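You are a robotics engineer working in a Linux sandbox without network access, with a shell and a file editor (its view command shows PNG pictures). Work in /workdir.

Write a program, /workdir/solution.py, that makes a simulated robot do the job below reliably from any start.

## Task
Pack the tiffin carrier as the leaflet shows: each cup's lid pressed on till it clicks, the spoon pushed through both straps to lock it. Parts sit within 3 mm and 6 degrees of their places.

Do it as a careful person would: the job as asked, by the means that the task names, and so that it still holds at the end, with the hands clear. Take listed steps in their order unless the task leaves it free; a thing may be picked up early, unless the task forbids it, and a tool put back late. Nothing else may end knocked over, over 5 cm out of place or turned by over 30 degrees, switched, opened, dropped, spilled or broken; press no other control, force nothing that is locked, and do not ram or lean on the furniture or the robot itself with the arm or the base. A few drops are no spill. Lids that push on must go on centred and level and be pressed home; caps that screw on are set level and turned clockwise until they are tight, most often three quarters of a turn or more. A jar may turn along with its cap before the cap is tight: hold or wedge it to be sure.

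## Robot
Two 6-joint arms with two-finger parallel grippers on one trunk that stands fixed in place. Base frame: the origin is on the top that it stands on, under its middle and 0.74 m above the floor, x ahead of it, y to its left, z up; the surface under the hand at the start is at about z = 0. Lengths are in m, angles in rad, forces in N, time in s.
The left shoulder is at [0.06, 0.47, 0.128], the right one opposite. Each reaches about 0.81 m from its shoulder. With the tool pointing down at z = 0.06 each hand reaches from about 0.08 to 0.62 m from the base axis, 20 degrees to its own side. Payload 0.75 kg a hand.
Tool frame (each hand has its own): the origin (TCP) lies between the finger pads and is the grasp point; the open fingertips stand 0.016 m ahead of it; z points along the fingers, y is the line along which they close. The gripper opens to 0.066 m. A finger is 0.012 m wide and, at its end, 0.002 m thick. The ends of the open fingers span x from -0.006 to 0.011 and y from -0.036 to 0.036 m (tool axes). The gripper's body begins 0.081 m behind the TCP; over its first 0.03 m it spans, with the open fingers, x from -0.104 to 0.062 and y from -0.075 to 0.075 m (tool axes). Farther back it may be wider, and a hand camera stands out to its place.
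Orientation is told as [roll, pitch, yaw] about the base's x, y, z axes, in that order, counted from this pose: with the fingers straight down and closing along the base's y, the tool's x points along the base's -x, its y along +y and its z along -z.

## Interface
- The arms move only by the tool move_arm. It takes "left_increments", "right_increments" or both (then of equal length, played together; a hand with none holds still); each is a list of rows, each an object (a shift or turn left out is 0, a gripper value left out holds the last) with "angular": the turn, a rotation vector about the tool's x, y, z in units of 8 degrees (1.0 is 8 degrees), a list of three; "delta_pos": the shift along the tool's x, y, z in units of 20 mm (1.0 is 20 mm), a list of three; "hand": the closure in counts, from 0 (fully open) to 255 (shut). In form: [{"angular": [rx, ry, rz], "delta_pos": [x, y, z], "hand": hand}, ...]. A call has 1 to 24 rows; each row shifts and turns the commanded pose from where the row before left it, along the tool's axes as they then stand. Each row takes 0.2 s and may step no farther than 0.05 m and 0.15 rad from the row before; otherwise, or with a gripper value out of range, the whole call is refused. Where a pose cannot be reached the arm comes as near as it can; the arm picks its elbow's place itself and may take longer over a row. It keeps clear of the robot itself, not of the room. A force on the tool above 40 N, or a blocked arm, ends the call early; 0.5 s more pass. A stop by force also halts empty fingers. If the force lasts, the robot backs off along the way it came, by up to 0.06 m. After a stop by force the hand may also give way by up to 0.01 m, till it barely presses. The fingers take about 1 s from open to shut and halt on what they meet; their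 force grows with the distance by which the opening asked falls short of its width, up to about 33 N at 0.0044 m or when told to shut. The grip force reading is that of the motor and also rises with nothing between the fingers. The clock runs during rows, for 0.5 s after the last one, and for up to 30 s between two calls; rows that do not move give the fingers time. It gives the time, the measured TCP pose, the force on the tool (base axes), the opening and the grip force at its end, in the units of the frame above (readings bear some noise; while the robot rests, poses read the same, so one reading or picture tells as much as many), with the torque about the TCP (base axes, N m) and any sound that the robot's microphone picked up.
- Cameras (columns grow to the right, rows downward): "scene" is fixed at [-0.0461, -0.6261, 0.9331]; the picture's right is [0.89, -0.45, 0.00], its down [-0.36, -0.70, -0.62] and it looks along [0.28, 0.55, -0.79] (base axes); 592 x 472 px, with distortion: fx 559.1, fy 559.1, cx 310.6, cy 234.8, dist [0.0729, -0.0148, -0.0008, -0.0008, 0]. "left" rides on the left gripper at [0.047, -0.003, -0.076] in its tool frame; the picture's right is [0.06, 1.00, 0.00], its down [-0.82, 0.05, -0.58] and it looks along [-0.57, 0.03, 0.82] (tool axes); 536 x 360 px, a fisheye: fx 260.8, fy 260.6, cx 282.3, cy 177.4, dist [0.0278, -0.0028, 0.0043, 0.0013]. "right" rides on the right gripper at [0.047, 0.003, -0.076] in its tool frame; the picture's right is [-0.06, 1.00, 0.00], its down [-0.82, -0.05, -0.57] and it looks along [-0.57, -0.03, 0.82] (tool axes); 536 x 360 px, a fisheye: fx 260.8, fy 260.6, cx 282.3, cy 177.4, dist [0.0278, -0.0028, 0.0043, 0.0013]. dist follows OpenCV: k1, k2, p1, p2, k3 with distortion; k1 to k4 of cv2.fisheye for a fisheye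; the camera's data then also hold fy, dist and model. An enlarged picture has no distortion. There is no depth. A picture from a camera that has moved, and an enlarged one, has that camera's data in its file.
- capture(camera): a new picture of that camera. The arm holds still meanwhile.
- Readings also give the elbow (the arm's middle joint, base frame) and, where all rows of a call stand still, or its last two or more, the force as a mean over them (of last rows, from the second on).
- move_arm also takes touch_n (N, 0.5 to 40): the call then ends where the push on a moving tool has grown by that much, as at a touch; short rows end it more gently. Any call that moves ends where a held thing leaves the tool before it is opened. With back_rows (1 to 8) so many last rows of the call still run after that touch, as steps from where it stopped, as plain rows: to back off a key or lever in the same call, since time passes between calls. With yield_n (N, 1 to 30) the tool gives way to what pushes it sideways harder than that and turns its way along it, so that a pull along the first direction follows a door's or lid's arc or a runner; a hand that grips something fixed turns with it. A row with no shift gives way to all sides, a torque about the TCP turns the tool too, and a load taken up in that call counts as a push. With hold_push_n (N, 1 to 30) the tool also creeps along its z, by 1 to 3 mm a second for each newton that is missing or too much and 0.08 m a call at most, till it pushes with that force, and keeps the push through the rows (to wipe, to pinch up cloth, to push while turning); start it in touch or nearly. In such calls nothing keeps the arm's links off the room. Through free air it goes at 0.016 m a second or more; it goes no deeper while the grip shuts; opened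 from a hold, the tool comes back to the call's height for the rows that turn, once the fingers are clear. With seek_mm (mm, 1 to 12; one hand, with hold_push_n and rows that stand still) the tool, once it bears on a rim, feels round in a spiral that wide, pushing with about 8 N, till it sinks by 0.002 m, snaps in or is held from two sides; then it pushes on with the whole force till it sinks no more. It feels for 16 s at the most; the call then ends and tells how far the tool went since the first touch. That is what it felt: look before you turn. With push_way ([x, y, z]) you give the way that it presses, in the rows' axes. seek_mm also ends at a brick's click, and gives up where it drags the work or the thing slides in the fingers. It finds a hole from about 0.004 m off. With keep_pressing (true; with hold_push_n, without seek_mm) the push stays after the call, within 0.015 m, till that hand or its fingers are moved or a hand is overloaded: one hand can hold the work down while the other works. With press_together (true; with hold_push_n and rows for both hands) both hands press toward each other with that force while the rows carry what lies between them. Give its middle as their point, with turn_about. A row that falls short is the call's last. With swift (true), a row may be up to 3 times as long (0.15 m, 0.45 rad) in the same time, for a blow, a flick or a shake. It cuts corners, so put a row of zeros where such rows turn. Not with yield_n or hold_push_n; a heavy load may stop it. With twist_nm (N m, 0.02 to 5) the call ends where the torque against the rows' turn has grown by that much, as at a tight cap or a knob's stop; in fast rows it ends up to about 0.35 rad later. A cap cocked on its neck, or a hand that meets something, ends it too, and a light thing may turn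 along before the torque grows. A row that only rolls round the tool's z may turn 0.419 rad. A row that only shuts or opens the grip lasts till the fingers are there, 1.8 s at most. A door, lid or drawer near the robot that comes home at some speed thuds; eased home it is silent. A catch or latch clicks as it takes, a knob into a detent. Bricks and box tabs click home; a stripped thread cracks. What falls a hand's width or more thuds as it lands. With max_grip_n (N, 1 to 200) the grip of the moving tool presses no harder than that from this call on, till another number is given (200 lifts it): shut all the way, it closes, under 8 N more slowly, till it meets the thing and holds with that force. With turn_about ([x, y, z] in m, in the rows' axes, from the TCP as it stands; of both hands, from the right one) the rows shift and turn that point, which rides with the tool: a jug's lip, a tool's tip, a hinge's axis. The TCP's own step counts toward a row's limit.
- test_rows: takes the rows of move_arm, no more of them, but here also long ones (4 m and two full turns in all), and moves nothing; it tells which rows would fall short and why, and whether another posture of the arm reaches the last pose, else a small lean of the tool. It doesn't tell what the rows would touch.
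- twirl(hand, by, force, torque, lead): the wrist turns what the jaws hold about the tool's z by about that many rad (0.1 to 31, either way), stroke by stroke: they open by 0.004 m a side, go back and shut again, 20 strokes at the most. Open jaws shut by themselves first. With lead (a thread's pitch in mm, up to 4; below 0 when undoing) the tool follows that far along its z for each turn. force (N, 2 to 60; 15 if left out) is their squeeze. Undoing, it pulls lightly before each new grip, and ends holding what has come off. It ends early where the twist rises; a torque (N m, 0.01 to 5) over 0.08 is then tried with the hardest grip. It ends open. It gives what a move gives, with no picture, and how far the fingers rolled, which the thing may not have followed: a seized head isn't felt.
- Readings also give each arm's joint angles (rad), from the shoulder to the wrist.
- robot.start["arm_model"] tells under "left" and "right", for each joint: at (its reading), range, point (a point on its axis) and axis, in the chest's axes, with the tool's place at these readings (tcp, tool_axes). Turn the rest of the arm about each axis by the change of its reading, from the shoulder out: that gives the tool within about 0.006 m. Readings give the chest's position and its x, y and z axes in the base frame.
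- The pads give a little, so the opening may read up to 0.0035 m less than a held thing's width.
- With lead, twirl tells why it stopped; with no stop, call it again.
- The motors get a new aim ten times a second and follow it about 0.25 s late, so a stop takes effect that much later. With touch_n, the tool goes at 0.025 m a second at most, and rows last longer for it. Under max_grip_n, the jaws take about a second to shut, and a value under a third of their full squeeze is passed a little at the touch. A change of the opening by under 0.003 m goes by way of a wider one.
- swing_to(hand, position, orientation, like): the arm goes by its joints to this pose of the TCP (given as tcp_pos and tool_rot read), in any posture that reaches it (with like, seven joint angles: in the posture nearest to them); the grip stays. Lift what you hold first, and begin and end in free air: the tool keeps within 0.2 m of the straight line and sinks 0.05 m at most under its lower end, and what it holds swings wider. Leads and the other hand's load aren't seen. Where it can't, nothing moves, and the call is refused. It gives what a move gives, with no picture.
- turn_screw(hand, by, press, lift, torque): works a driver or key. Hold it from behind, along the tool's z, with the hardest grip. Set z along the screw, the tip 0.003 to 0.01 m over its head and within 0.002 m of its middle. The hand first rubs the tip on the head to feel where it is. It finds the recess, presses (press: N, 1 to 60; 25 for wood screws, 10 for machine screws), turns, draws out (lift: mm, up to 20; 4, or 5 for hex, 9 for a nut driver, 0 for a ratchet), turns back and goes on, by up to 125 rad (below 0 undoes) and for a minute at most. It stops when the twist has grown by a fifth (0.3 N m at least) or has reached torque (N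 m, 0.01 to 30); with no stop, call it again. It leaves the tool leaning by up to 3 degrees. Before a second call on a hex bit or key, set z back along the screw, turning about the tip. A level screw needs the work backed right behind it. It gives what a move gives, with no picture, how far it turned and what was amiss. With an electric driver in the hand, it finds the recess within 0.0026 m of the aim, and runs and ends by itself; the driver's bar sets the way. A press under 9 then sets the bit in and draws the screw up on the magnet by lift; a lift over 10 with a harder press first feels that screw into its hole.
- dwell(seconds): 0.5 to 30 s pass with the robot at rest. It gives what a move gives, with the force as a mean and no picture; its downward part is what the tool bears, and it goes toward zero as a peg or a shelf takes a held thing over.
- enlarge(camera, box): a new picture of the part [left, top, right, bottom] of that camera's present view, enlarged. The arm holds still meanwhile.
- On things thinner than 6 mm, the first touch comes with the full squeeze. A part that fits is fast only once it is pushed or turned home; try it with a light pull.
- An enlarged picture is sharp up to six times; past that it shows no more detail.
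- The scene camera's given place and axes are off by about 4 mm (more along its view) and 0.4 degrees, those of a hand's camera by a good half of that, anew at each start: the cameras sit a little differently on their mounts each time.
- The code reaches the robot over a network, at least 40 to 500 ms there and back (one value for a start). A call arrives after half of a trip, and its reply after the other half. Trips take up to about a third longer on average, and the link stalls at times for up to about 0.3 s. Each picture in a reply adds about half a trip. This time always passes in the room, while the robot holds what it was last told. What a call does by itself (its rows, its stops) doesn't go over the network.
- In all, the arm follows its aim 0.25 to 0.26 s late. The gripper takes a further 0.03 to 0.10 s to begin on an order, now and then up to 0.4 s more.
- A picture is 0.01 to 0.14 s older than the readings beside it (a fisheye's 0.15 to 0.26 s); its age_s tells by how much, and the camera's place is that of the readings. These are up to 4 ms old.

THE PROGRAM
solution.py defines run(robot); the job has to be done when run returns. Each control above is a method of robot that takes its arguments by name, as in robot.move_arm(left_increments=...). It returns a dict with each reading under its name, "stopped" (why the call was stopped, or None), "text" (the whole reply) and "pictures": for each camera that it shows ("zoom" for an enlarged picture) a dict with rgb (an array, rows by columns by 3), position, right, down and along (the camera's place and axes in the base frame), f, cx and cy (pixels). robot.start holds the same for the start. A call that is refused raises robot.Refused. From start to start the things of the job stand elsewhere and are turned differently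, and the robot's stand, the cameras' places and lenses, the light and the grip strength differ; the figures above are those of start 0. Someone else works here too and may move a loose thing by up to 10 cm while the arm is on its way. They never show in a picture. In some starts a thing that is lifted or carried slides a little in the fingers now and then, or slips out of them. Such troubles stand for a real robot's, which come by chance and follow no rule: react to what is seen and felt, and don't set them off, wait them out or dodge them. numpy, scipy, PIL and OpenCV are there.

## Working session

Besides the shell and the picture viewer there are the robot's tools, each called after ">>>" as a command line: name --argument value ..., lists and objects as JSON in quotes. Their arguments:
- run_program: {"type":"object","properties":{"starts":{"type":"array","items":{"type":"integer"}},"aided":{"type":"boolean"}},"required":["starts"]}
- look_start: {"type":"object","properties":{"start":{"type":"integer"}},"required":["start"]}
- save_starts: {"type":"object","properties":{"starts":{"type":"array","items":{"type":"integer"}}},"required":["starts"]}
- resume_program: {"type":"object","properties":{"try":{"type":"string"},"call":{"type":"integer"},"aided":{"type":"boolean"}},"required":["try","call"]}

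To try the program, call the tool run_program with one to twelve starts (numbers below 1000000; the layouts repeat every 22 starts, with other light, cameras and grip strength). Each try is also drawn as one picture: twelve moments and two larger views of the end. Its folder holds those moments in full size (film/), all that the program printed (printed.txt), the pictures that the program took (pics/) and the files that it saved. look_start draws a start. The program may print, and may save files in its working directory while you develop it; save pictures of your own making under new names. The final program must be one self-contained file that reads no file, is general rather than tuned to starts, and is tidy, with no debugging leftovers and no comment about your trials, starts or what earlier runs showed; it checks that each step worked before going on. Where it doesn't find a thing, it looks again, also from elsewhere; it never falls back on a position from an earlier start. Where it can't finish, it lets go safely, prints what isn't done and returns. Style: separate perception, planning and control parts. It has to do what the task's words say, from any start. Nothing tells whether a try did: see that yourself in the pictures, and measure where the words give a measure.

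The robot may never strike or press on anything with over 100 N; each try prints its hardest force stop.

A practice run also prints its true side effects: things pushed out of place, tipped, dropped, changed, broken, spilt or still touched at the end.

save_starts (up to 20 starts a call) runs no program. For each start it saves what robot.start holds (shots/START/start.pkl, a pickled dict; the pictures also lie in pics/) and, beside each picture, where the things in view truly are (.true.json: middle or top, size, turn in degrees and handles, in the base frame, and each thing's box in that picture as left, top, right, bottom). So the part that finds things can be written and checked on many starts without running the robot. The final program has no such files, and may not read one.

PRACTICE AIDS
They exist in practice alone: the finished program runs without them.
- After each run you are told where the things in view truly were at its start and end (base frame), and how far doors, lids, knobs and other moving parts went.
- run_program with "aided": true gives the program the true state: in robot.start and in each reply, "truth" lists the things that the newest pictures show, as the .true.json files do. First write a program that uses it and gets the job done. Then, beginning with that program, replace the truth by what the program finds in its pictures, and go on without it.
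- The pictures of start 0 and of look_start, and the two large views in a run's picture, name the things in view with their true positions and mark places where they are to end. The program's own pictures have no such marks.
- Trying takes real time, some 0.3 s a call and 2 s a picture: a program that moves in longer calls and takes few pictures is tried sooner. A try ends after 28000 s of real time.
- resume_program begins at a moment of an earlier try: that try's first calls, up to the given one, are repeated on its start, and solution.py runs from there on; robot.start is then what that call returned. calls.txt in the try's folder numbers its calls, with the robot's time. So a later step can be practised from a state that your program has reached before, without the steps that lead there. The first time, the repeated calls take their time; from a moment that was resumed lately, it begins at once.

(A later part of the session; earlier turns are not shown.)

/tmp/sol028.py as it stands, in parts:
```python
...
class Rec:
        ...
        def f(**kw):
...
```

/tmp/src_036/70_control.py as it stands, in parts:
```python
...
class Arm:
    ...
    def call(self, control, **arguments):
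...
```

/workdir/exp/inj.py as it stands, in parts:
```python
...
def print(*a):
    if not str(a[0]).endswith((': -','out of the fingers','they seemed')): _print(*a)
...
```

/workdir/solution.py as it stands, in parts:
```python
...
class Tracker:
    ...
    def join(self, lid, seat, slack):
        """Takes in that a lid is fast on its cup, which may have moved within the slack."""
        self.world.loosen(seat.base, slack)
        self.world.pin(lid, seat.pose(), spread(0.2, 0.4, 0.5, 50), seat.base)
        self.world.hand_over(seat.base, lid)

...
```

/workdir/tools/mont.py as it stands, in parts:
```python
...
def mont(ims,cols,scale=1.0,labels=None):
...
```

>>> run_program --starts '[220,221,222,223,225,226,227,228,229,231,234,239]'

```text
start 220: the program ran to its end; ended at 1506 s after 1078 calls; force stops 0; side effects: none; picture: runs/037_start220/film.png
truly, at the start (base frame, m): tiffin frame middle [0.367, 0.162, 0.102], turned -167.0 degrees; rice tier middle [0.141, 0.313, 0.031], turned -17.0 degrees; empty tier middle [0.326, 0.339, 0.031], turned -1.0 degrees; pickle cup middle [0.153, 0.007, 0.016], turned 91.0 degrees; pickle cup middle [0.082, -0.138, 0.016], turned -6.0 degrees; pickle cup middle [0.146, 0.118, 0.016], turned 99.0 degrees; empty tier middle [0.541, 0.535, 0.031], turned -83.0 degrees; chutney cup middle [0.437, 0.024, 0.016], turned -26.0 degrees; chutney cup middle [0.344, -0.158, 0.016], turned 4.0 degrees; chutney cup middle [0.408, -0.066, 0.016], turned -105.0 degrees; tiffin cover middle [0.317, 0.519, 0.025], turned -70.0 degrees; locking spoon middle [0.5, -0.152, 0.013], turned -90.0 degrees; cup lid middle [0.101, -0.257, 0.01], turned -63.0 degrees; cup lid middle [0.19, -0.112, 0.01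], turned 3.0 degrees; cup lid middle [0.6, -0.248, 0.01], turned 70.0 degrees; cup lid middle [0.238, 0.009, 0.01], turned -177.0 degrees
truly, at the end (base frame, m): tiffin frame middle [0.369, 0.16, 0.102], turned -168.0 degrees; rice tier middle [0.37, 0.16, 0.036], turned -167.0 degrees; empty tier middle [0.37, 0.16, 0.092], turned 12.0 degrees; empty tier middle [0.369, 0.16, 0.148], turned -167.0 degrees; tiffin cover middle [0.369, 0.161, 0.198], turned -167.0 degrees; locking spoon middle [0.341, 0.154, 0.182], turned -167.0 degrees; cooker tank middle [0.37, -0.74, 0.057], turned -90.0 degrees; priming dish middle [0.367, -0.937, 0.015], turned -90.0 degrees; parts board middle [0.33, -1.025, 0.008], turned -90.0 degrees
empty tier: its lugs are elsewhere than they seemed
empty tier: its lugs are elsewhere than they seemed
lid: it is not where it was

start 221: the program ran to its end; ended at 1486 s after 1049 calls; force stops 0; side effects: none; picture: runs/037_start221/film.png
truly, at the start (base frame, m): tiffin frame middle [0.363, 0.063, 0.102], turned -93.0 degrees; rice tier middle [0.089, 0.133, 0.031], turned 179.0 degrees; empty tier middle [0.383, 0.236, 0.031], turned -92.0 degrees; pickle cup middle [0.412, -0.071, 0.016], turned 112.0 degrees; pickle cup middle [0.271, -0.094, 0.016], turned -165.0 degrees; pickle cup middle [0.643, -0.293, 0.016], turned -34.0 degrees; empty tier middle [0.629, 0.401, 0.031], turned 155.0 degrees; chutney cup middle [0.23, 0.117, 0.016], turned 173.0 degrees; chutney cup middle [0.433, -0.172, 0.016], turned -175.0 degrees; chutney cup middle [0.516, 0.01, 0.016], turned 88.0 degrees; tiffin cover middle [0.164, 0.316, 0.025], turned 172.0 degrees; locking spoon middle [0.5, -0.253, 0.013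], turned -90.0 degrees; cup lid middle [0.138, -0.23, 0.01], turned 130.0 degrees; cup lid middle [0.125, 0.011, 0.01], turned -156.0 degrees; cup lid middle [0.239, -0.248, 0.01], turned -88.0 degrees; cup lid middle [0.209, -0.374, 0.01], turned -105.0 degrees
truly, at the end (base frame, m): tiffin frame middle [0.363, 0.063, 0.102], turned -93.0 degrees; rice tier middle [0.363, 0.063, 0.036], turned -93.0 degrees; empty tier middle [0.363, 0.065, 0.092], turned 87.0 degrees; empty tier middle [0.364, 0.065, 0.148], turned 87.0 degrees; tiffin cover middle [0.363, 0.064, 0.198], turned 87.0 degrees; locking spoon middle [0.364, 0.092, 0.182], turned 87.0 degrees; cooker leg middle [0.215, -0.622, 0.106], turned -90.0 degrees; pump plunger middle [0.215, -0.674, 0.046], turned -90.0 degrees; cooker leg middle [0.215, -0.57, 0.106], turned -90.0 degrees; cooker tank middle [0.37, -0.84, 0.057], turned -90.0 degrees; cooker leg middle [0.219, -0.522, 0.106], turned -98.0 degrees; rod holder middle [0.215, -0.57, 0.02], turned -90.0 degrees
empty tier: its lugs are elsewhere than they seemed

start 222: the program ran to its end; ended at 1597 s after 989 calls; force stops 0; side effects: none; picture: runs/037_start222/film.png
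truly, at the start (base frame, m): tiffin frame middle [0.374, 0.15, 0.102], turned -99.0 degrees; rice tier middle [0.186, 0.136, 0.031], turned 177.0 degrees; empty tier middle [0.201, 0.314, 0.031], turned 90.0 degrees; pickle cup middle [0.147, -0.279, 0.016], turned -21.0 degrees; pickle cup middle [0.416, 0.302, 0.016], turned -134.0 degrees; pickle cup middle [0.385, -0.032, 0.016], turned -52.0 degrees; empty tier middle [0.624, 0.493, 0.031], turned 112.0 degrees; chutney cup middle [0.116, -0.029, 0.016], turned -91.0 degrees; chutney cup middle [0.089, -0.129, 0.016], turned -175.0 degrees; chutney cup middle [0.515, 0.157, 0.016], turned -12.0 degrees; tiffin cover middle [0.269, 0.534, 0.025], turned -74.0 degrees; locking spoon middle [0.51, -0.151, 0.013], turned -97.0 degrees; cup lid middle [0.177, -0.139, 0.01], turned -95.0 degrees; cup lid middle [0.256, -0.205, 0.01], turned -94.0 degrees; cup lid middle [0.339, -0.204, 0.01], turned -82.0 degrees; cup lid middle [0.283, 0.014, 0.01], turned -144.0 degrees
truly, at the end (base frame, m): tiffin frame middle [0.374, 0.15, 0.102], turned -99.0 degrees; rice tier middle [0.375, 0.15, 0.036], turned 81.0 degrees; empty tier middle [0.375, 0.15, 0.092], turned -99.0 degrees; empty tier middle [0.374, 0.15, 0.148], turned 81.0 degrees; tiffin cover middle [0.374, 0.15, 0.198], turned -99.0 degrees; locking spoon middle [0.379, 0.178, 0.182], turned 80.0 degrees; cooker tank middle [0.37, -0.74, 0.057], turned -90.0 degrees; priming dish middle [0.367, -0.937, 0.015], turned -90.0 degrees; cooker leg middle [0.211, -0.527, 0.106], turned -101.0 degrees; parts board middle [0.33, -1.025, 0.008], turned -90.0 degrees; pump plunger middle [0.216, -0.574, 0.046], turned -90.0 degrees; outer burner cap middle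 [0.367, -1.025, 0.023], turned -90.0 degrees

start 223: the program ran to its end; ended at 1257 s after 1091 calls; force stops 0; side effects: none; picture: runs/037_start223/film.png
truly, at the start (base frame, m): tiffin frame middle [0.346, 0.289, 0.102], turned 69.0 degrees; rice tier middle [0.269, 0.53, 0.031], turned -72.0 degrees; empty tier middle [0.465, 0.478, 0.031], turned 8.0 degrees; pickle cup middle [0.178, 0.176, 0.016], turned 20.0 degrees; pickle cup middle [0.268, 0.15, 0.016], turned -91.0 degrees; pickle cup middle [0.491, 0.307, 0.016], turned -55.0 degrees; empty tier middle [0.549, 0.724, 0.031], turned 51.0 degrees; chutney cup middle [0.174, 0.274, 0.016], turned -29.0 degrees; chutney cup middle [0.294, 0.035, 0.016], turned 75.0 degrees; chutney cup middle [0.417, 0.134, 0.016], turned 115.0 degrees; tiffin cover middle [0.28, 0.726, 0.025], turned -156.0 degrees; locking spoon middle [0.541, 0.073, 0.013], turned -95.0 degrees; cup lid middle [0.243, -0.079, 0.01], turned 1.0 degrees; cup lid middle [0.447, 0.044, 0.01], turned 69.0 degrees; cup lid middle [0.465, -0.074, 0.01], turned -99.0 degrees; cup lid middle [0.07, 0.11, 0.01], turned -105.0 degrees
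truly, at the end (base frame, m): tiffin frame middle [0.323, 0.226, 0.102], turned 75.0 degrees; rice tier middle [0.324, 0.227, 0.036], turned 75.0 degrees; empty tier middle [0.324, 0.227, 0.092], turned -105.0 degrees; empty tier middle [0.323, 0.227, 0.148], turned -105.0 degrees; tiffin cover middle [0.322, 0.226, 0.198], turned -105.0 degrees; locking spoon middle [0.33, 0.254, 0.182], turned 76.0 degrees; parts board middle [0.33, -0.875, 0.008], turned -90.0 degrees; outer burner cap middle [0.367, -0.875, 0.023], turned -90.0 degrees; priming dish middle [0.367, -0.787, 0.015], turned -90.0 degrees
spoon: it does not go in
spoon: it does not go in

start 225: the program ran to its end; ended at 1473 s after 1072 calls; force stops 0; side effects: none; picture: runs/037_start225/film.png
truly, at the start (base frame, m): tiffin frame middle [0.375, 0.106, 0.102], turned -97.0 degrees; rice tier middle [0.167, 0.317, 0.031], turned -114.0 degrees; empty tier middle [0.382, 0.304, 0.031], turned -17.0 degrees; pickle cup middle [0.206, 0.104, 0.016], turned -53.0 degrees; pickle cup middle [0.106, 0.115, 0.016], turned -103.0 degrees; pickle cup middle [0.534, 0.104, 0.016], turned -138.0 degrees; empty tier middle [0.51, 0.534, 0.031], turned -2.0 degrees; chutney cup middle [0.136, -0.109, 0.016], turned 62.0 degrees; chutney cup middle [0.327, -0.078, 0.016], turned -171.0 degrees; chutney cup middle [0.536, -0.026, 0.016], turned -84.0 degrees; tiffin cover middle [0.246, 0.609, 0.025], turned 139.0 degrees; locking spoon middle [0.478, -0.214, 0.013], turned -104.0 degrees; cup lid middle [0.238, -0.147, 0.01], turned 97.0 degrees; cup lid middle [0.242, -0.001, 0.01], turned 79.0 degrees; cup lid middle [0.632, -0.122, 0.01], turned -93.0 degrees; cup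 lid middle [0.325, -0.2, 0.01], turned -98.0 degrees
truly, at the end (base frame, m): tiffin frame middle [0.375, 0.104, 0.102], turned -97.0 degrees; rice tier middle [0.375, 0.105, 0.036], turned 83.0 degrees; empty tier middle [0.375, 0.104, 0.092], turned 84.0 degrees; empty tier middle [0.375, 0.104, 0.148], turned -96.0 degrees; tiffin cover middle [0.375, 0.104, 0.198], turned 83.0 degrees; locking spoon middle [0.378, 0.132, 0.182], turned 83.0 degrees; cooker tank middle [0.37, -0.74, 0.057], turned -90.0 degrees; priming dish middle [0.367, -0.937, 0.015], turned -90.0 degrees; parts board middle [0.33, -1.025, 0.008], turned -90.0 degrees; cooker leg middle [0.211, -0.526, 0.106], turned -102.0 degrees; pump plunger middle [0.215, -0.574, 0.046], turned -91.0 degrees; outer burner cap middle [0.367, -1.025, 0.023], turned -90.0 degrees

start 226: the program ran to its end; ended at 1830 s after 1318 calls; force stops 0; side effects: none; picture: runs/037_start226/film.png
truly, at the start (base frame, m): tiffin frame middle [0.186, 0.154, 0.102], turned 79.0 degrees; rice tier middle [0.187, 0.343, 0.031], turned 1.0 degrees; empty tier middle [0.369, 0.312, 0.031], turned 79.0 degrees; pickle cup middle [0.25, 0.02, 0.016], turned -88.0 degrees; pickle cup middle [0.437, 0.167, 0.016], turned 75.0 degrees; pickle cup middle [0.309, -0.143, 0.016], turned -69.0 degrees; empty tier middle [0.471, 0.537, 0.031], turned 171.0 degrees; chutney cup middle [0.221, -0.113, 0.016], turned 54.0 degrees; chutney cup middle [0.5, 0.063, 0.016], turned -49.0 degrees; chutney cup middle [0.454, -0.034, 0.016], turned 91.0 degrees; tiffin cover middle [0.253, 0.604, 0.025], turned 162.0 degrees; locking spoon middle [0.517, -0.154, 0.013], turned -92.0 degrees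; cup lid middle [0.091, -0.138, 0.01], turned 76.0 degrees; cup lid middle [0.717, -0.162, 0.01], turned -72.0 degrees; cup lid middle [0.369, 0.069, 0.01], turned 34.0 degrees; cup lid middle [0.175, -0.213, 0.01], turned -67.0 degrees
truly, at the end (base frame, m): tiffin frame middle [0.172, 0.064, 0.102], turned 69.0 degrees; rice tier middle [0.172, 0.066, 0.036], turned -111.0 degrees; empty tier middle [0.172, 0.065, 0.092], turned 69.0 degrees; empty tier middle [0.172, 0.065, 0.148], turned 69.0 degrees; tiffin cover middle [0.172, 0.066, 0.198], turned -111.0 degrees; locking spoon middle [0.183, 0.092, 0.182], turned 69.0 degrees; priming dish middle [0.367, -0.937, 0.015], turned -90.0 degrees; parts board middle [0.33, -1.025, 0.008], turned -90.0 degrees; cooker tank middle [0.37, -0.74, 0.057], turned -90.0 degrees; outer burner cap middle [0.367, -1.025, 0.023], turned -90.0 degrees
lid: it is not where it was
spoon: it does not go in
spoon: it does not go in
spoon: it does not go in

start 227: the program ran to its end; ended at 1591 s after 1122 calls; force stops 0; side effects: none; picture: runs/037_start227/film.png
truly, at the start (base frame, m): tiffin frame middle [0.381, 0.107, 0.102], turned -112.0 degrees; rice tier middle [0.104, 0.302, 0.031], turned 168.0 degrees; empty tier middle [0.369, 0.338, 0.031], turned -72.0 degrees; pickle cup middle [0.199, 0.156, 0.016], turned 38.0 degrees; pickle cup middle [0.166, 0.064, 0.016], turned 95.0 degrees; pickle cup middle [0.542, 0.073, 0.016], turned 135.0 degrees; empty tier middle [0.538, 0.558, 0.031], turned -92.0 degrees; chutney cup middle [0.303, -0.158, 0.016], turned -92.0 degrees; chutney cup middle [0.089, -0.033, 0.016], turned 6.0 degrees; chutney cup middle [0.604, -0.23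, 0.016], turned 118.0 degrees; tiffin cover middle [0.269, 0.555, 0.025], turned 155.0 degrees; locking spoon middle [0.521, -0.132, 0.013], turned -94.0 degrees; cup lid middle [0.191, -0.195, 0.01], turned -2.0 degrees; cup lid middle [0.401, -0.201, 0.01], turned -92.0 degrees; cup lid middle [0.444, -0.043, 0.01], turned 177.0 degrees; cup lid middle [0.376, -0.287, 0.01], turned -29.0 degrees
truly, at the end (base frame, m): tiffin frame middle [0.381, 0.107, 0.102], turned -111.0 degrees; rice tier middle [0.381, 0.106, 0.036], turned 69.0 degrees; empty tier middle [0.381, 0.106, 0.092], turned -111.0 degrees; empty tier middle [0.381, 0.106, 0.148], turned -111.0 degrees; tiffin cover middle [0.381, 0.106, 0.198], turned 69.0 degrees; locking spoon middle [0.392, 0.133, 0.182], turned 68.0 degrees; priming dish middle [0.367, -0.937, 0.015], turned -90.0 degrees; cooker tank middle [0.37, -0.74, 0.057], turned -90.0 degrees; parts board middle [0.33, -1.025, 0.008], turned -90.0 degrees; cooker leg middle [0.218, -0.527, 0.106], turned -98.0 degrees; outer burner cap middle [0.367, -1.025, 0.023], turned -90.0 degrees; pump plunger middle [0.216, -0.575, 0.046], turned -89.0 degrees

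start 228: the program ran to its end; ended at 1365 s after 1080 calls; force stops 0; side effects: none; picture: runs/037_start228/film.png
truly, at the start (base frame, m): tiffin frame middle [0.383, 0.27, 0.102], turned -53.0 degrees; rice tier middle [0.257, 0.53, 0.031], turned 52.0 degrees; empty tier middle [0.441, 0.478, 0.031], turned -97.0 degrees; pickle cup middle [0.162, 0.343, 0.016], turned -113.0 degrees; pickle cup middle [0.528, 0.171, 0.016], turned -102.0 degrees; pickle cup middle [0.361, 0.086, 0.016], turned -174.0 degrees; empty tier middle [0.545, 0.723, 0.031], turned 79.0 degrees; chutney cup middle [0.009, 0.109, 0.016], turned 2.0 degrees; chutney cup middle [0.11, 0.227, 0.016], turned 6.0 degrees; chutney cup middle [0.56, 0.269, 0.016], turned -72.0 degrees; tiffin cover middle [0.192, 0.768, 0.025], turned -17.0 degrees; locking spoon middle [0.5, -0.003, 0.013], turned -90.0 degrees; cup lid middle [0.327, -0.05, 0.01], turned -68.0 degrees; cup lid middle [0.414, -0.081, 0.01], turned -20.0 degrees; cup lid middle [0.567, 0.016, 0.01], turned -90.0 degrees; cup lid middle [0.231, -0.092, 0.01], turned 144.0 degrees
truly, at the end (base frame, m): tiffin frame middle [0.388, 0.266, 0.102], turned -54.0 degrees; rice tier middle [0.389, 0.267, 0.036], turned -54.0 degrees; empty tier middle [0.388, 0.266, 0.092], turned 126.0 degrees; empty tier middle [0.388, 0.267, 0.148], turned -54.0 degrees; tiffin cover middle [0.388, 0.267, 0.198], turned -54.0 degrees; locking spoon middle [0.372, 0.29, 0.182], turned 125.0 degrees; parts board middle [0.33, -0.875, 0.008], turned -90.0 degrees; outer burner cap middle [0.367, -0.875, 0.023], turned -90.0 degrees; priming dish middle [0.367, -0.787, 0.015], turned -90.0 degrees
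empty tier: it is not where it was
empty tier: its lugs are elsewhere than they seemed

start 229: the program ran to its end; ended at 1240 s after 960 calls; force stops 0; side effects: none; picture: runs/037_start229/film.png
truly, at the start (base frame, m): tiffin frame middle [0.399, 0.203, 0.102], turned -87.0 degrees; rice tier middle [0.28, 0.418, 0.031], turned -82.0 degrees; empty tier middle [0.448, 0.431, 0.031], turned 93.0 degrees; pickle cup middle [0.12, 0.315, 0.016], turned -58.0 degrees; pickle cup middle [0.527, 0.166, 0.016], turned -129.0 degrees; pickle cup middle [0.598, -0.066, 0.016], turned 66.0 degrees; empty tier middle [0.453, 0.641, 0.031], turned 167.0 degrees; chutney cup middle [0.44, 0.017, 0.016], turned -4.0 degrees; chutney cup middle [0.322, 0.06, 0.016], turned -114.0 degrees; chutney cup middle [0.149, 0.088, 0.016], turned 52.0 degrees; tiffin cover middle [0.08, 0.625, 0.025], turned -93.0 degrees; locking spoon middle [0.509, -0.069, 0.013], turned -90.0 degrees; cup lid middle [0.24, 0.049, 0.01], turned -96.0 degrees; cup lid middle [0.26, 0.227, 0.01], turned 35.0 degrees; cup lid middle [0.329, -0.06, 0.01], turned -85.0 degrees; cup lid middle [0.147, -0.167, 0.01], turned -14.0 degrees
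truly, at the end (base frame, m): tiffin frame middle [0.399, 0.203, 0.102], turned -87.0 degrees; rice tier middle [0.4, 0.203, 0.036], turned 93.0 degrees; empty tier middle [0.4, 0.202, 0.092], turned 93.0 degrees; empty tier middle [0.399, 0.203, 0.148], turned 93.0 degrees; tiffin cover middle [0.399, 0.204, 0.198], turned -87.0 degrees; locking spoon middle [0.398, 0.232, 0.182], turned 93.0 degrees; parts board middle [0.33, -0.925, 0.008], turned -90.0 degrees; outer burner cap middle [0.367, -0.925, 0.023], turned -90.0 degrees; priming dish middle [0.367, -0.837, 0.015], turned -90.0 degrees
empty tier: it has slipped out of the fingers
cover: the arm stopped in row 15 (left hand): the held thing left the tool; the commanded pose is now the measured one
cover: it has slipped out of the fingers

start 231: the program ran to its end; ended at 1260 s after 1009 calls; force stops 0; side effects: none; picture: runs/037_start231/film.png
truly, at the start (base frame, m): tiffin frame middle [0.429, 0.28, 0.102], turned 20.0 degrees; rice tier middle [0.258, 0.454, 0.031], turned 177.0 degrees; empty tier middle [0.431, 0.513, 0.031], turned -99.0 degrees; pickle cup middle [0.263, 0.308, 0.016], turned -65.0 degrees; pickle cup middle [0.242, 0.159, 0.016], turned -145.0 degrees; pickle cup middle [0.692, 0.025, 0.016], turned -35.0 degrees; empty tier middle [0.508, 0.746, 0.031], turned -145.0 degrees; chutney cup middle [0.248, 0.058, 0.016], turned -91.0 degrees; chutney cup middle [0.181, 0.304, 0.016], turned 95.0 degrees; chutney cup middle [0.103, 0.031, 0.016], turned -153.0 degrees; tiffin cover middle [0.317, 0.72, 0.025], turned 81.0 degrees; locking spoon middle [0.505, 0.0, 0.013], turned -92.0 degrees; cup lid middle [0.237, -0.025, 0.01], turned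 180.0 degrees; cup lid middle [0.169, -0.108, 0.01], turned -60.0 degrees; cup lid middle [0.357, 0.101, 0.01], turned 79.0 degrees; cup lid middle [0.365, 0.015, 0.01], turned -9.0 degrees
truly, at the end (base frame, m): tiffin frame middle [0.429, 0.28, 0.102], turned 20.0 degrees; rice tier middle [0.429, 0.28, 0.036], turned -160.0 degrees; empty tier middle [0.428, 0.279, 0.092], turned -160.0 degrees; empty tier middle [0.429, 0.28, 0.148], turned -160.0 degrees; tiffin cover middle [0.428, 0.28, 0.198], turned 20.0 degrees; locking spoon middle [0.402, 0.271, 0.182], turned -161.0 degrees; parts board middle [0.33, -0.875, 0.008], turned -90.0 degrees; outer burner cap middle [0.367, -0.875, 0.023], turned -90.0 degrees; priming dish middle [0.367, -0.787, 0.015], turned -90.0 degrees; tiffin leaflet middle [0.656, 0.297, 0.133], turned -87.0 degrees
empty tier: it is not where it was
empty tier: the arm stopped in row 9 (left hand): the held thing left the tool; the commanded pose is now the measured one
empty tier: it has slipped out of the fingers
empty tier: its lugs are elsewhere than they seemed

start 234: the program ran to its end; ended at 1589 s after 1279 calls; force stops 0; side effects: none; picture: runs/037_start234/film.png
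truly, at the start (base frame, m): tiffin frame middle [0.374, 0.233, 0.102], turned -93.0 degrees; rice tier middle [0.177, 0.313, 0.031], turned 172.0 degrees; empty tier middle [0.412, 0.424, 0.031], turned -87.0 degrees; pickle cup middle [0.153, -0.002, 0.016], turned -128.0 degrees; pickle cup middle [0.41, 0.108, 0.016], turned -163.0 degrees; pickle cup middle [0.09, 0.151, 0.016], turned 51.0 degrees; empty tier middle [0.491, 0.688, 0.031], turned 29.0 degrees; chutney cup middle [0.239, 0.201, 0.016], turned 127.0 degrees; chutney cup middle [0.317, -0.003, 0.016], turned -91.0 degrees; chutney cup middle [0.278, 0.102, 0.016], turned 136.0 degrees; tiffin cover middle [0.204, 0.638, 0.025], turned 102.0 degrees; locking spoon middle [0.572, -0.052, 0.013], turned -57.0 degrees; cup lid middle [0.245, -0.084, 0.01], turned -90.0 degrees; cup lid middle [0.053, -0.09, 0.01], turned 15.0 degrees; cup lid middle [0.435, -0.024, 0.01], turned -26.0 degrees; cup lid middle [0.149, -0.154, 0.01], turned -60.0 degrees
truly, at the end (base frame, m): tiffin frame middle [0.374, 0.232, 0.102], turned -93.0 degrees; rice tier middle [0.375, 0.232, 0.036], turned 87.0 degrees; empty tier middle [0.374, 0.233, 0.092], turned -93.0 degrees; empty tier middle [0.374, 0.232, 0.148], turned -93.0 degrees; tiffin cover middle [0.374, 0.233, 0.198], turned 88.0 degrees; locking spoon middle [0.375, 0.261, 0.182], turned 87.0 degrees; parts board middle [0.33, -0.925, 0.008], turned -90.0 degrees; outer burner cap middle [0.367, -0.925, 0.023], turned -90.0 degrees; priming dish middle [0.367, -0.837, 0.015], turned -90.0 degrees
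rice tier: it is not where it was
lid: it did not click
spoon: it does not go in
spoon: it does not go in
spoon: it does not go in
spoon: it does not go in
spoon: it does not go in
spoon: it does not go in

start 239: the program ran to its end; ended at 1799 s after 1361 calls; force stops 0; side effects: none; picture: runs/037_start239/film.png
truly, at the start (base frame, m): tiffin frame middle [0.368, 0.138, 0.102], turned 63.0 degrees; rice tier middle [0.171, 0.267, 0.031], turned 5.0 degrees; empty tier middle [0.39, 0.397, 0.031], turned -5.0 degrees; pickle cup middle [0.186, 0.037, 0.016], turned 167.0 degrees; pickle cup middle [0.521, 0.062, 0.016], turned -160.0 degrees; pickle cup middle [0.175, 0.129, 0.016], turned 45.0 degrees; empty tier middle [0.514, 0.605, 0.031], turned -57.0 degrees; chutney cup middle [0.249, -0.096, 0.016], turned -90.0 degrees; chutney cup middle [0.145, -0.072, 0.016], turned -11.0 degrees; chutney cup middle [0.442, -0.031, 0.016], turned 141.0 degrees; tiffin cover middle [0.283, 0.572, 0.025], turned -18.0 degrees; locking spoon middle [0.613, -0.112, 0.013], turned -62.0 degrees; cup lid middle [0.348, -0.11, 0.01], turned 64.0 degrees; cup lid middle [0.431, -0.132, 0.01], turned 87.0 degrees; cup lid middle [0.199, -0.191, 0.01], turned 143.0 degrees; cup lid middle [0.08, -0.205, 0.01], turned -90.0 degrees
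truly, at the end (base frame, m): tiffin frame middle [0.331, 0.065, 0.102], turned 65.0 degrees; rice tier middle [0.331, 0.065, 0.036], turned -114.0 degrees; empty tier middle [0.332, 0.064, 0.092], turned 65.0 degrees; empty tier middle [0.332, 0.064, 0.148], turned -115.0 degrees; tiffin cover middle [0.331, 0.065, 0.198], turned 65.0 degrees; locking spoon middle [0.342, 0.091, 0.182], turned 66.0 degrees; cooker tank middle [0.37, -0.74, 0.057], turned -90.0 degrees; priming dish middle [0.367, -0.937, 0.015], turned -90.0 degrees; parts board middle [0.33, -1.025, 0.008], turned -90.0 degrees; cooker leg middle [0.22, -0.527, 0.106], turned -97.0 degrees; pump plunger middle [0.215, -0.575, 0.046], turned -90.0 degrees; outer burner cap middle [0.367, -1.025, 0.023], turned -90.0 degrees
empty tier: it is not where it was
spoon: it does not go in
spoon: it does not go in
```

```bash
cd /workdir; cp solution.py /tmp/sol_037.py; cat tools/dev.py | cut -c1-200; ls runs/037_start223/pics | tail -8; for s in 220 221 222 223 225 226 227 228 229 231 234 239; do echo -n "$s: "; python3 - <<E
import re
L=[l.split()[-1][0] for l in open('runs/037_start$s/calls.txt') if l.split()[0].isdigit()]
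print(''.join(L).count('ceee'))
E
done; grep -c "does not go in" runs/03[56]*/printed.txt | grep -v ":0"
```

```text
# ---------------- development wrapper (never part of the final file) ----------------
import pickle, time, traceback
np.set_printoptions(precision=1, suppress=True, linewidth=200)
KIND={'tiffin frame':'frame','tiffin cover':'cover','locking spoon':'spoon','cup lid':'lid'}
class DEV: log=[]; lines=[]; truth=[]; t=0; npic=0; hook=None; fit=None; qs=[]; marks=[]
def say(*a):
    DEV.lines.append('%3d %5.0f '%(len(DEV.log),DEV.t)+' '.join(str(x) for x in a))
class Rec:
    def __init__(s,r):
        s.r=r; s.start=r.start; s.Refused=r.Refused; DEV.truth=r.start.get('truth',[])
    def __getattr__(s,name):
        def f(**kw):
            r=getattr(s.r,name)(**kw)
            d={k:v for k,v in r.items() if k!='pictures'}
            d['pictures']={c:{k:v for k,v in p.items() if k!='rgb'} for c,p in r.get('pictures',{}).items()}
            DEV.log.append((name,kw,d)); DEV.t=r.get('time',DEV.t); DEV.truth=r.get('truth') or DEV.truth
            extra=[l for l in r['text'].split('\n') if not l.startswith(('time','left_','right_','chest','left joints','right joints','taken','stops so far'))]
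            extra=[e for e in extra if not e.startswith(('hardest press','stops so far'))]
            if (extra and name!='enlarge') or r['stopped']: say('  !!',name,r['stopped'],extra)
            return r
        return f
MID={'frame':101.7,'rice tier':31,'empty tier':31,'pickle cup':16,'chutney cup':16,'lid':10,'cover':25,'spoon':-2.6}
def terr(thing):
    if thing.kind not in MID or not DEV.truth: return ''
    T=thing.pose(); c=carry(T,UP*MID[thing.kind]*MM)
    ts=[t for t in DEV.truth if KIND.get(t['name'],t['name'])==thing.kind]
    if not ts: return ''
    t=min(ts,key=lambda t:norm(t['centre']-c))
    e=(c-t['centre'])*1e3
    if norm(e)>60: return 'err far'
    y='' if thing.kind in ROUND else ' yaw %.1f'%((yaw_of(T)/DEG-t['yaw']+90)%180-90)
    return 'err %s%s tilt %.1f/%s'%(e,y,tilt_of(T)/DEG,t['tilt'])
def wrap(cls,name,after=None,before=None):
    f=getattr(cls,name)
    def g(s,*a,**k):
        b=before(s,*a,**k) if before else None
        r=f(s,*a,**k)
        if after: after(s,r,b,*a,**k)
        return r
    setattr(cls,name,g)
def _match(s,r,b,picture,anchor,samples,*a):
    DEV.qs.append(picture.camera[0]+str(round(r.quality*100)))
    if not isinstance(anchor,Thing):
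        say('   fit',picture.camera,'mount' if anchor else 'align','n',len(samples),'q %.2f'%r.quality,'sur %.0f'%s.world.surprise(*s.reading(r,anchor)),r.delta*1e3)
        if DEV.hook: DEV.hook(picture,anchor,r)
wrap(Eyes,'match',_match)
def _bf(s,r,b,picture,thing,slacks):
    if r:
        DEV.fits.append((r.fit,s.world.surprise(*s.reading(r.fit,thing)) if slacks else 0))
        if DEV.hook: DEV.hook(picture,thing,r.fit)
wrap(Eyes,'best_fit',_bf)
def _m0(s,pictures,thing,*a,**k): DEV.fits=[]; DEV.qs=[]; return thing.pose()
def _m1(s,r,b,pictures,thing,*slacks,**k):
    d=difference(thing.pose(),b)
    if DEV.fits and slacks: say('   see',thing.kind,r,'n',*[len(f.samples) for f,_ in DEV.fits],'q','/'.join(DEV.qs),'sur',*[round(x) for _,x in DEV.fits],d[:3]*1e3,d[3:]/DEG,terr(thing))
wrap(Eyes,'measure',_m1,_m0)
wrap(Arm,'follow',lambda s,r,b,legs,*a,**k: say('  mv',s.limb.name[0],(s.limb.pose()[:3,3]*1e3).round().astype(int),'miss',difference(s.limb.pose(),s.limb.pose(legs[-1][-1]))[:3]*1e3,'dq',(s.limb.join
wrap(Arm,'press',lambda s,r,b,goal,push,*a,**k: say('  press',push,'off',difference(s.limb.pose(),goal)*1e3,'F',s.reply[s.limb.name+'_force']))
wrap(Arm,'grip',lambda s,r,b,o,*a,**k: say('  grip %.1f -> %.1f'%(o*1e3,s.limb.opening*1e3),s.reply[s.limb.name+'_grasp_force']))
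wrap(Planner,'stroke',lambda s,r,b,*a: say('== stroke',r.track[0][:2,3]*1e3,r.track[-1][:2,3]*1e3,'yaw %.0f'%(yaw_of(r.pose())/DEG),'cpu %.0f'%(time.process_time()-b)),lambda *a: time.process_time())
def desc(thing,tr):
    if not tr.limb: return thing.kind+' NONE'
    T=thing.pose()@tr.turn@tr.grasp.tool
    return '%s at %s by %s cost %.1f/%.1f w %.0f lean %.0f%s'%(thing.kind,(thing.pose()[:2,3]*1e3).round(),tr.limb.name,tr.cost,tr.grasp.cost,tr.grasp.width*1e3,np.arcsin(T[2,0])/DEG,'' if tr.seat.bas
wrap(Planner,'transfer',lambda s,r,b,thing,seat,g: say('== plan',desc(thing,r),'cpu %.0f'%(time.process_time()-b)),lambda *a: time.process_time())
def _w(s,r,b,limb,thing,seat):
    d=difference(inverse(seat.pose())@thing.pose()@seat.nearest_turn(thing),pose())
    tip=' tip %s'%(carry(inverse(s.frame.pose())@thing.pose(),[-.119,0,0])*1e3) if thing.kind=='spoon' else ''
    say('  AT',thing.kind,r,d[:3]*1e3,d[3:]/DEG,tip)
wrap(Tracker,'watch',_w)
_init=Setback.__init__
def _sb(s,*a): _init(s,*a); say('** SETBACK',*a)
Setback.__init__=_sb
def truth_things(w):
    for t in DEV.truth:
        k=KIND.get(t['name'],t['name'])
        thing=next((m for m in w.missing if m.kind==k),None)
        if thing: w.find(thing,pose(t['centre'][:2]+[0.0162 if k=='spoon' else 0],rot_z(t['yaw']*DEG)),spread(1,0.1,0.05,1))
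def dev_run(robot,body):
    t0=time.process_time(); R=Rec(robot)
    try: body(R)
    except Exception: say(traceback.format_exc()); print(traceback.format_exc()[-200:])
    say('cpu %.0f'%(time.process_time()-t0))
    if type(robot).__name__ not in ('Fake','Replay'):
        pickle.dump((robot.start,DEV.log),open('log.pkl','wb')); open('dev.txt','w').write('\n'.join(DEV.lines)+'\n')
995_left.json
995_left.png
996_zoom.json
996_zoom.png
997_zoom.json
997_zoom.png
998_zoom.json
998_zoom.png
220: 11
221: 11
222: 11
223: 47
225: 11
226: 69
227: 11
228: 18
229: 11
231: 15
234: 11
239: 59
runs/036_start208/printed.txt:1
```

View /workdir/runs/037_start223/film.png

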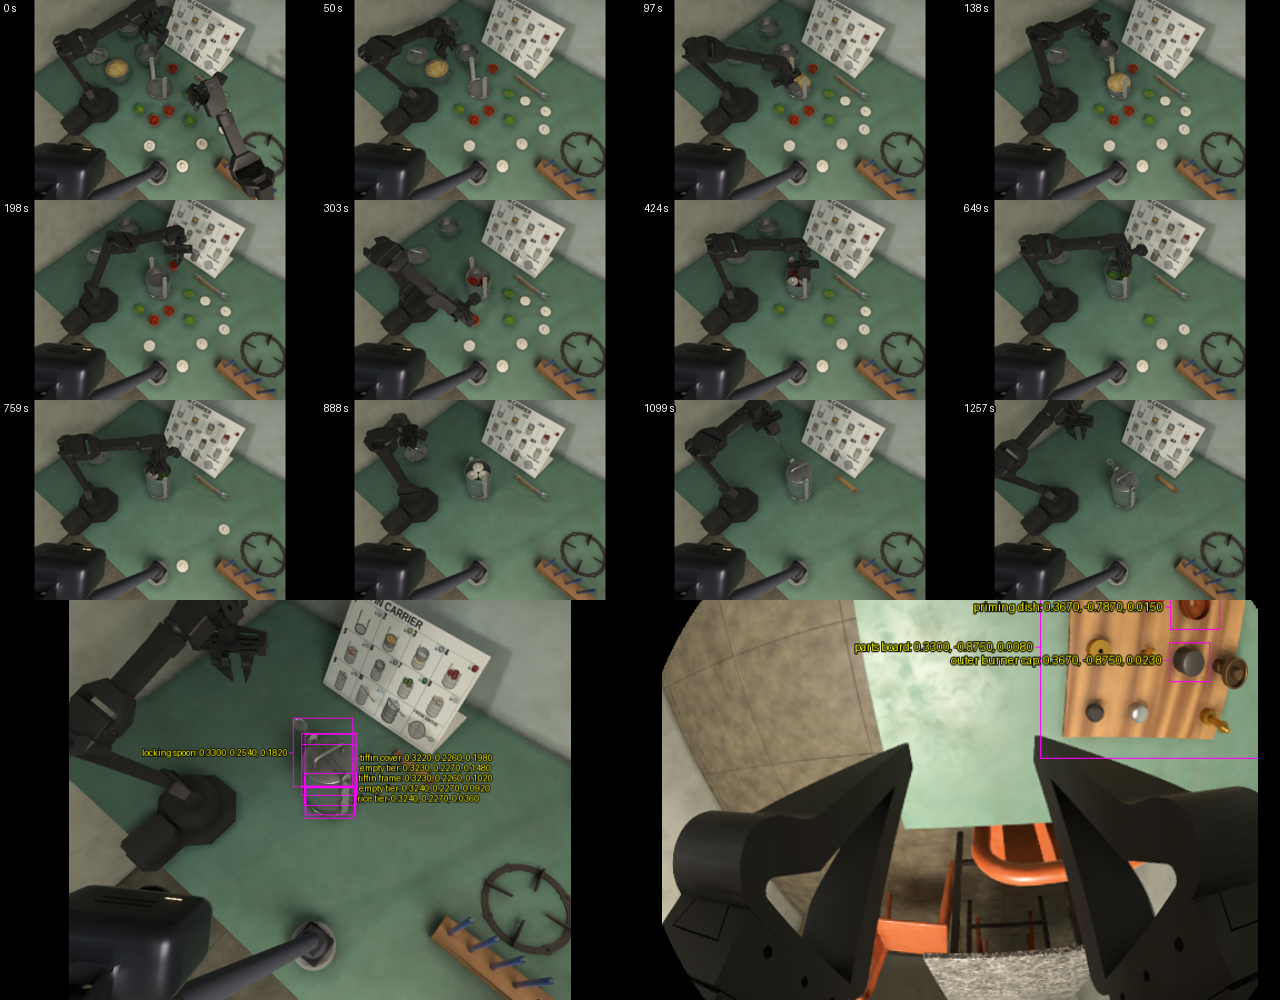

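```bash
cd /workdir && cat > tools/fpics.py <<'E'
# pictures of a try without log: fpics.py RUN  (prints pattern); fpics.py RUN cols scale call...
import sys,glob,cv2,numpy as np
sys.path.insert(0,'tools'); from mont import mont
run=sys.argv[1]
L=[l.split() for l in open(f'runs/{run}/calls.txt') if l.split()[0].isdigit()]
files=sorted((f for f in glob.glob(f'runs/{run}/pics/*.png') if '/000_' not in f),key=lambda f:int(f.split('/')[-1].split('_')[0]))
F={};k=0
for l in L:
    if l[-1] in('capture','enlarge'): F[int(l[0])]=files[k] if k<len(files) else None; k+=1
if len(sys.argv)==2:
    s=''.join(l[-1][0] for l in L); n=len(s)
    for i in range((n-480)//100*100,n,100): print(i+1,s[i:i+100])
    print(k,len(files),files[-1])
else:
    ns=[int(a) for a in sys.argv[4:]]
    def g(n):
        im=cv2.imread(F[n]); return np.clip(im*min(2.5,220/np.percentile(im,98)),0,255).astype(np.uint8)
    cv2.imwrite('/tmp/a.png',mont([g(n) for n in ns],int(sys.argv[2]),float(sys.argv[3]),[str(n) for n in ns]))
E
for s in 223 226 239 234; do python3 tools/fpics.py 037_start$s; done; cat runs/037_start223/pics/995_left.json | head -c 900
```

```text
601 mmmmcesmemmcmcmmmcsmcemcemcemcemcemmcemmmmmmcemsmmcmcmmmmcsmmcemcemcemcemmcemmmcemmmmmmcemsmemmcmcmm
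701 mmcmsmmcemcemcemcemcemcemmmmcesmsmmemmcmcmmmmmcmsmcemcemcemcemmmmcesmmmsmmemmcmcmmmmmcsmmceeemceeemm
801 ceeemmmceeemceeemmmceeemceeemceeemceeemmceeemceeemmmceeemceeemmmceeemceeemmmceeemceeemceeemmmmcsmcee
901 emceeemceeemmmceeemceeemmceeemceeemmceeemceeemceeemceeemmceeemceeemmmmmmceeemceeemceeemceeemmceeemmm
1001 mcsmceeemceeemceeemmceeemceeemmceeemceeemceeemmceeemmceeemceeemmmceemceemmceemmceemmmcemsmm
545 545 runs/037_start223/pics/1147_zoom.png
801 emcemcemcemmmmcesmsmmemmcmcmmmmcsmcemcemcemcemmmmcesmmmsmemmcmcmmmmmmcsmmceeemceeemmceeemmmceeemceee
901 mmceeemceeemmmceeemceeemmceeemceeemceeemceeemmmmceeemceeemmmmceeemceeemceeemmmmcsmceeemceeemmceeemmc
1001 eeemceeemceeemceeemmmceeemceeemceeemceeemmceeemceeemceeemceeemmceeemceeemceeemmmmcsmceeemceeemceeemm
1101 ceeemceeemmceeemceeemmceeemceeemmmceeemceeemceeemceeemmmmceeemceeemmmceeemceeemceeemmmmcsmcemcemcemc
1201 emmmmcemsmemmcmcmmmmmmmmmmcsmceeemceeemmmceeemceeemmceeemmmmceeemceeemceeemceeemceeemceeemmceeemceee
1301 mceeemceeemmcemsmm
659 659 runs/037_start226/pics/1381_zoom.png
801 msmemmcmcmmmmmmcsmcemcemcemcemcemmcemmmmcemsmemmcmcmmmmcsmmcemcemcemcemcemmcemmmmcemsmemmcmcmmmmcmsm
901 mcemcemcemmmmcemcemmmcemcemcemmmmcesmsmmemmcmcmmmmmmmmcsmmcemmcemmcemcemmmmmmmmmcesmmmsmemmcmcmmmmmc
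1001 smmceeemceeemceeemmceeemceeemceeemceeemmmceeemceeemceeemceeemmmmceeemceeemmceeemceeemmmceeemceeemmmc
1101 eeemmmmcsmceeemceeemmceeemmceeemceeemceeemceeemmmceeemceeemmmmceeemceeemceeemceeemmmmmmceeemceeemmmm
1201 ceeemceeemceeemmmmcsmceeemceeemceeemmceeemceeemmmceeemceeemceeemceeemmceeemceeemmmceeemmceeemceeemce
1301 eemmceeemmceeemmmmmmceeemmmmceeemceeemceeemceeemmceeemmcemsmm
655 655 runs/037_start239/pics/1424_zoom.png
701 cemcemmmmmcemmmmmcemsmemmcmcmmmcsmmcemcemcemcemmmmcemmmmcemsmmemmcmcmmmmcmsmmcemcemcemcemcemcemmmmce
801 smsmmemmcmcmmmmcsmcemcemcemcemcemcemcemcemcemcemcemcemcemcemcemcemcemcemmmcsmcemcemcemcemcemcemcemce
901 mcemcemcemcemcemcemcemcemcemcemmmcsmcemcemcemcemcemcemcemcemcemcemcemcemcemcemcemcemmmcsmmcemcemcemc
1001 emcemcemcemcemcemcemcemcemcemcemcemcemcemcemmmcsmcemcemcemcemcemcemcemcemcemcemcemcemcemcemcemcemcem
1101 cemmmcsmcemcemcemcemcemcemcemcemcemcemcemcemcemcemcemcemcemcemmmcsmcemcemcemcemmmmmmmcesmmmsmmemmcmc
1201 mmmmmmmmmcsmmceeemceeemmmceeemmceeemceeemceeemceeemmceeemceeemceeemceeemmcemsmm
637 637 runs/037_start234/pics/1337_zoom.png
{"position": [0.4038, 0.5455, 0.2804], "right": [0.9432, -0.2723, 0.1903], "down": [-0.3314, -0.8081, 0.4869], "along": [0.0212, -0.5223, -0.8525], "f": 260.8, "cx": 282.3, "cy": 177.4, "fy": 260.6, "dist": [0.0278, -0.0028, 0.0043, 0.0013], "model": "fisheye", "age_s": 0.19}
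```

```bash
cd /workdir && cat > /tmp/sq.py <<'E'
import sys,re,subprocess
run=sys.argv[1]; a,b=int(sys.argv[2]),int(sys.argv[3])
s=''.join(l.split()[-1][0] for l in open(f'runs/{run}/calls.txt') if l.split()[0].isdigit())
idx=[m.start()+1 for m in re.finditer('ceee',s) if m.start()>300][a:b]
subprocess.run(['python3','tools/fpics.py',run,str(len(idx)),'0.5']+[str(i+k) for k in eval(sys.argv[4]) for i in idx])
E
python3 /tmp/sq.py 037_start223 0 6 '(0,1,2,3)'
```

```text
(no output)
```

View /tmp/a.png

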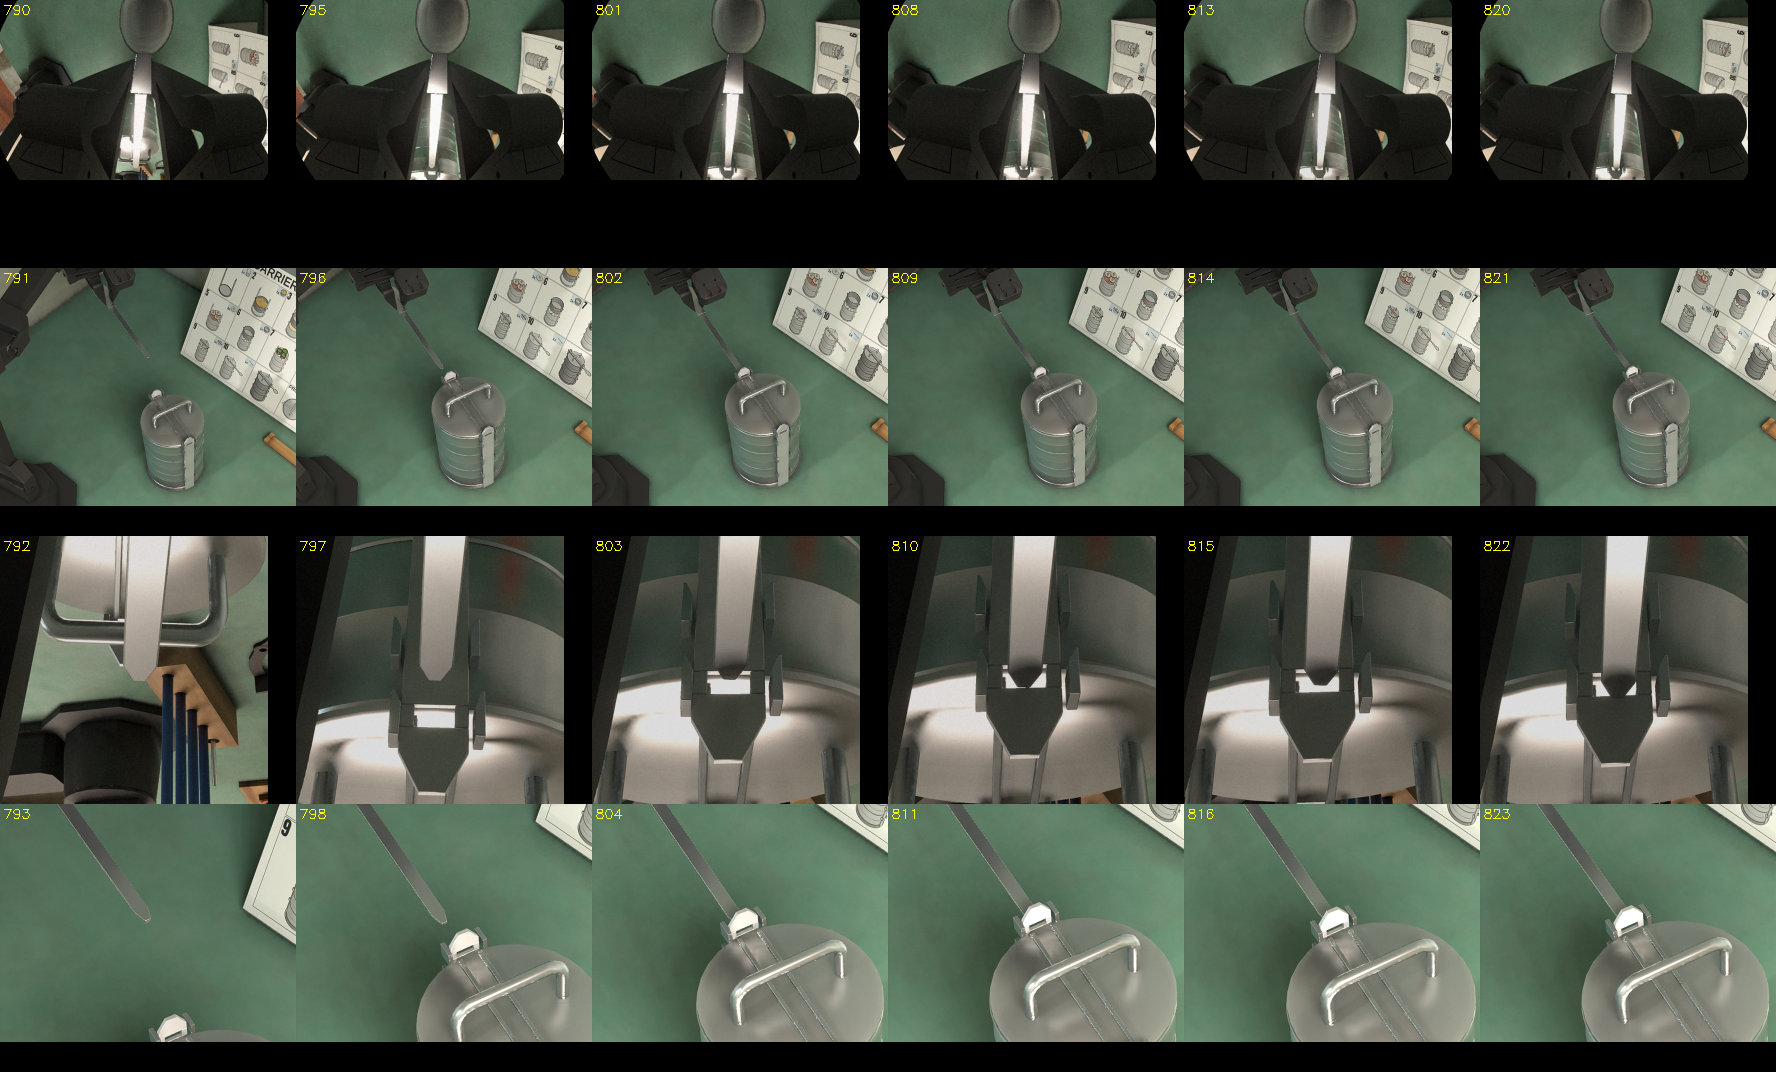

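```bash
cd /workdir && python3 - <<'E'
import re,subprocess
run='037_start223'
s=''.join(l.split()[-1][0] for l in open(f'runs/{run}/calls.txt') if l.split()[0].isdigit())
idx=[m.start()+1 for m in re.finditer('ceee',s) if m.start()>300]
print(idx)
sel=idx[2:10]+idx[-8:]
subprocess.run(['python3','tools/fpics.py',run,'4','0.75']+[str(i+2) for i in sel])
E
sed -n '/^SPOON/,/^SPOON_ON/p;/^FRAME/,/^$/p;/^COVER/,/^$/p' src/10_shapes.py; grep -n -A12 "def strap" src/10_shapes.py
```

```text
[790, 795, 801, 808, 813, 820, 825, 830, 835, 841, 846, 853, 858, 865, 870, 877, 882, 887, 898, 903, 908, 915, 920, 926, 931, 937, 942, 947, 952, 958, 963, 973, 978, 983, 988, 994, 1005, 1010, 1015, 1021, 1026, 1032, 1037, 1042, 1048, 1054, 1059]
SPOON_REST = Shape(box((-95, 45), (-14, 14), (0, 4)), box((-93, -83), (-13.5, 13.5), (3, 15)),
                   box((31, 41), (-13.5, 13.5), (3, 15)))
SPOON_TIP = -118.4 * MM * AHEAD
SPOON_ON_TABLE, SPOON_ON_REST = pose(UP * 5 * MM, rot_y(-1.1 * DEG)), pose(UP * 16 * MM)
145:def strap(side):
146-    xs = (side * 66, side * 69)
147-    profile = [(11, 3), (11, 193.5), (4, 203.3)]
148-    slot = box(xs, (-6.8, 6.8), (181, 187.3))
149-    return Hull([(x, sy * y, z) for x in xs for y, z in profile for sy in (-1, 1)]), slot
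150-
151-
152-def tier(*filling):
153-    return Shape(Tube(61.5, 63.9, 6.2, 62), Tube(0, 61.5, 0, 6, foot=58, drawn=False),
154-                 *lugs((40.5, 52.3)), *filling)
155-
156-
157-def cover():
```

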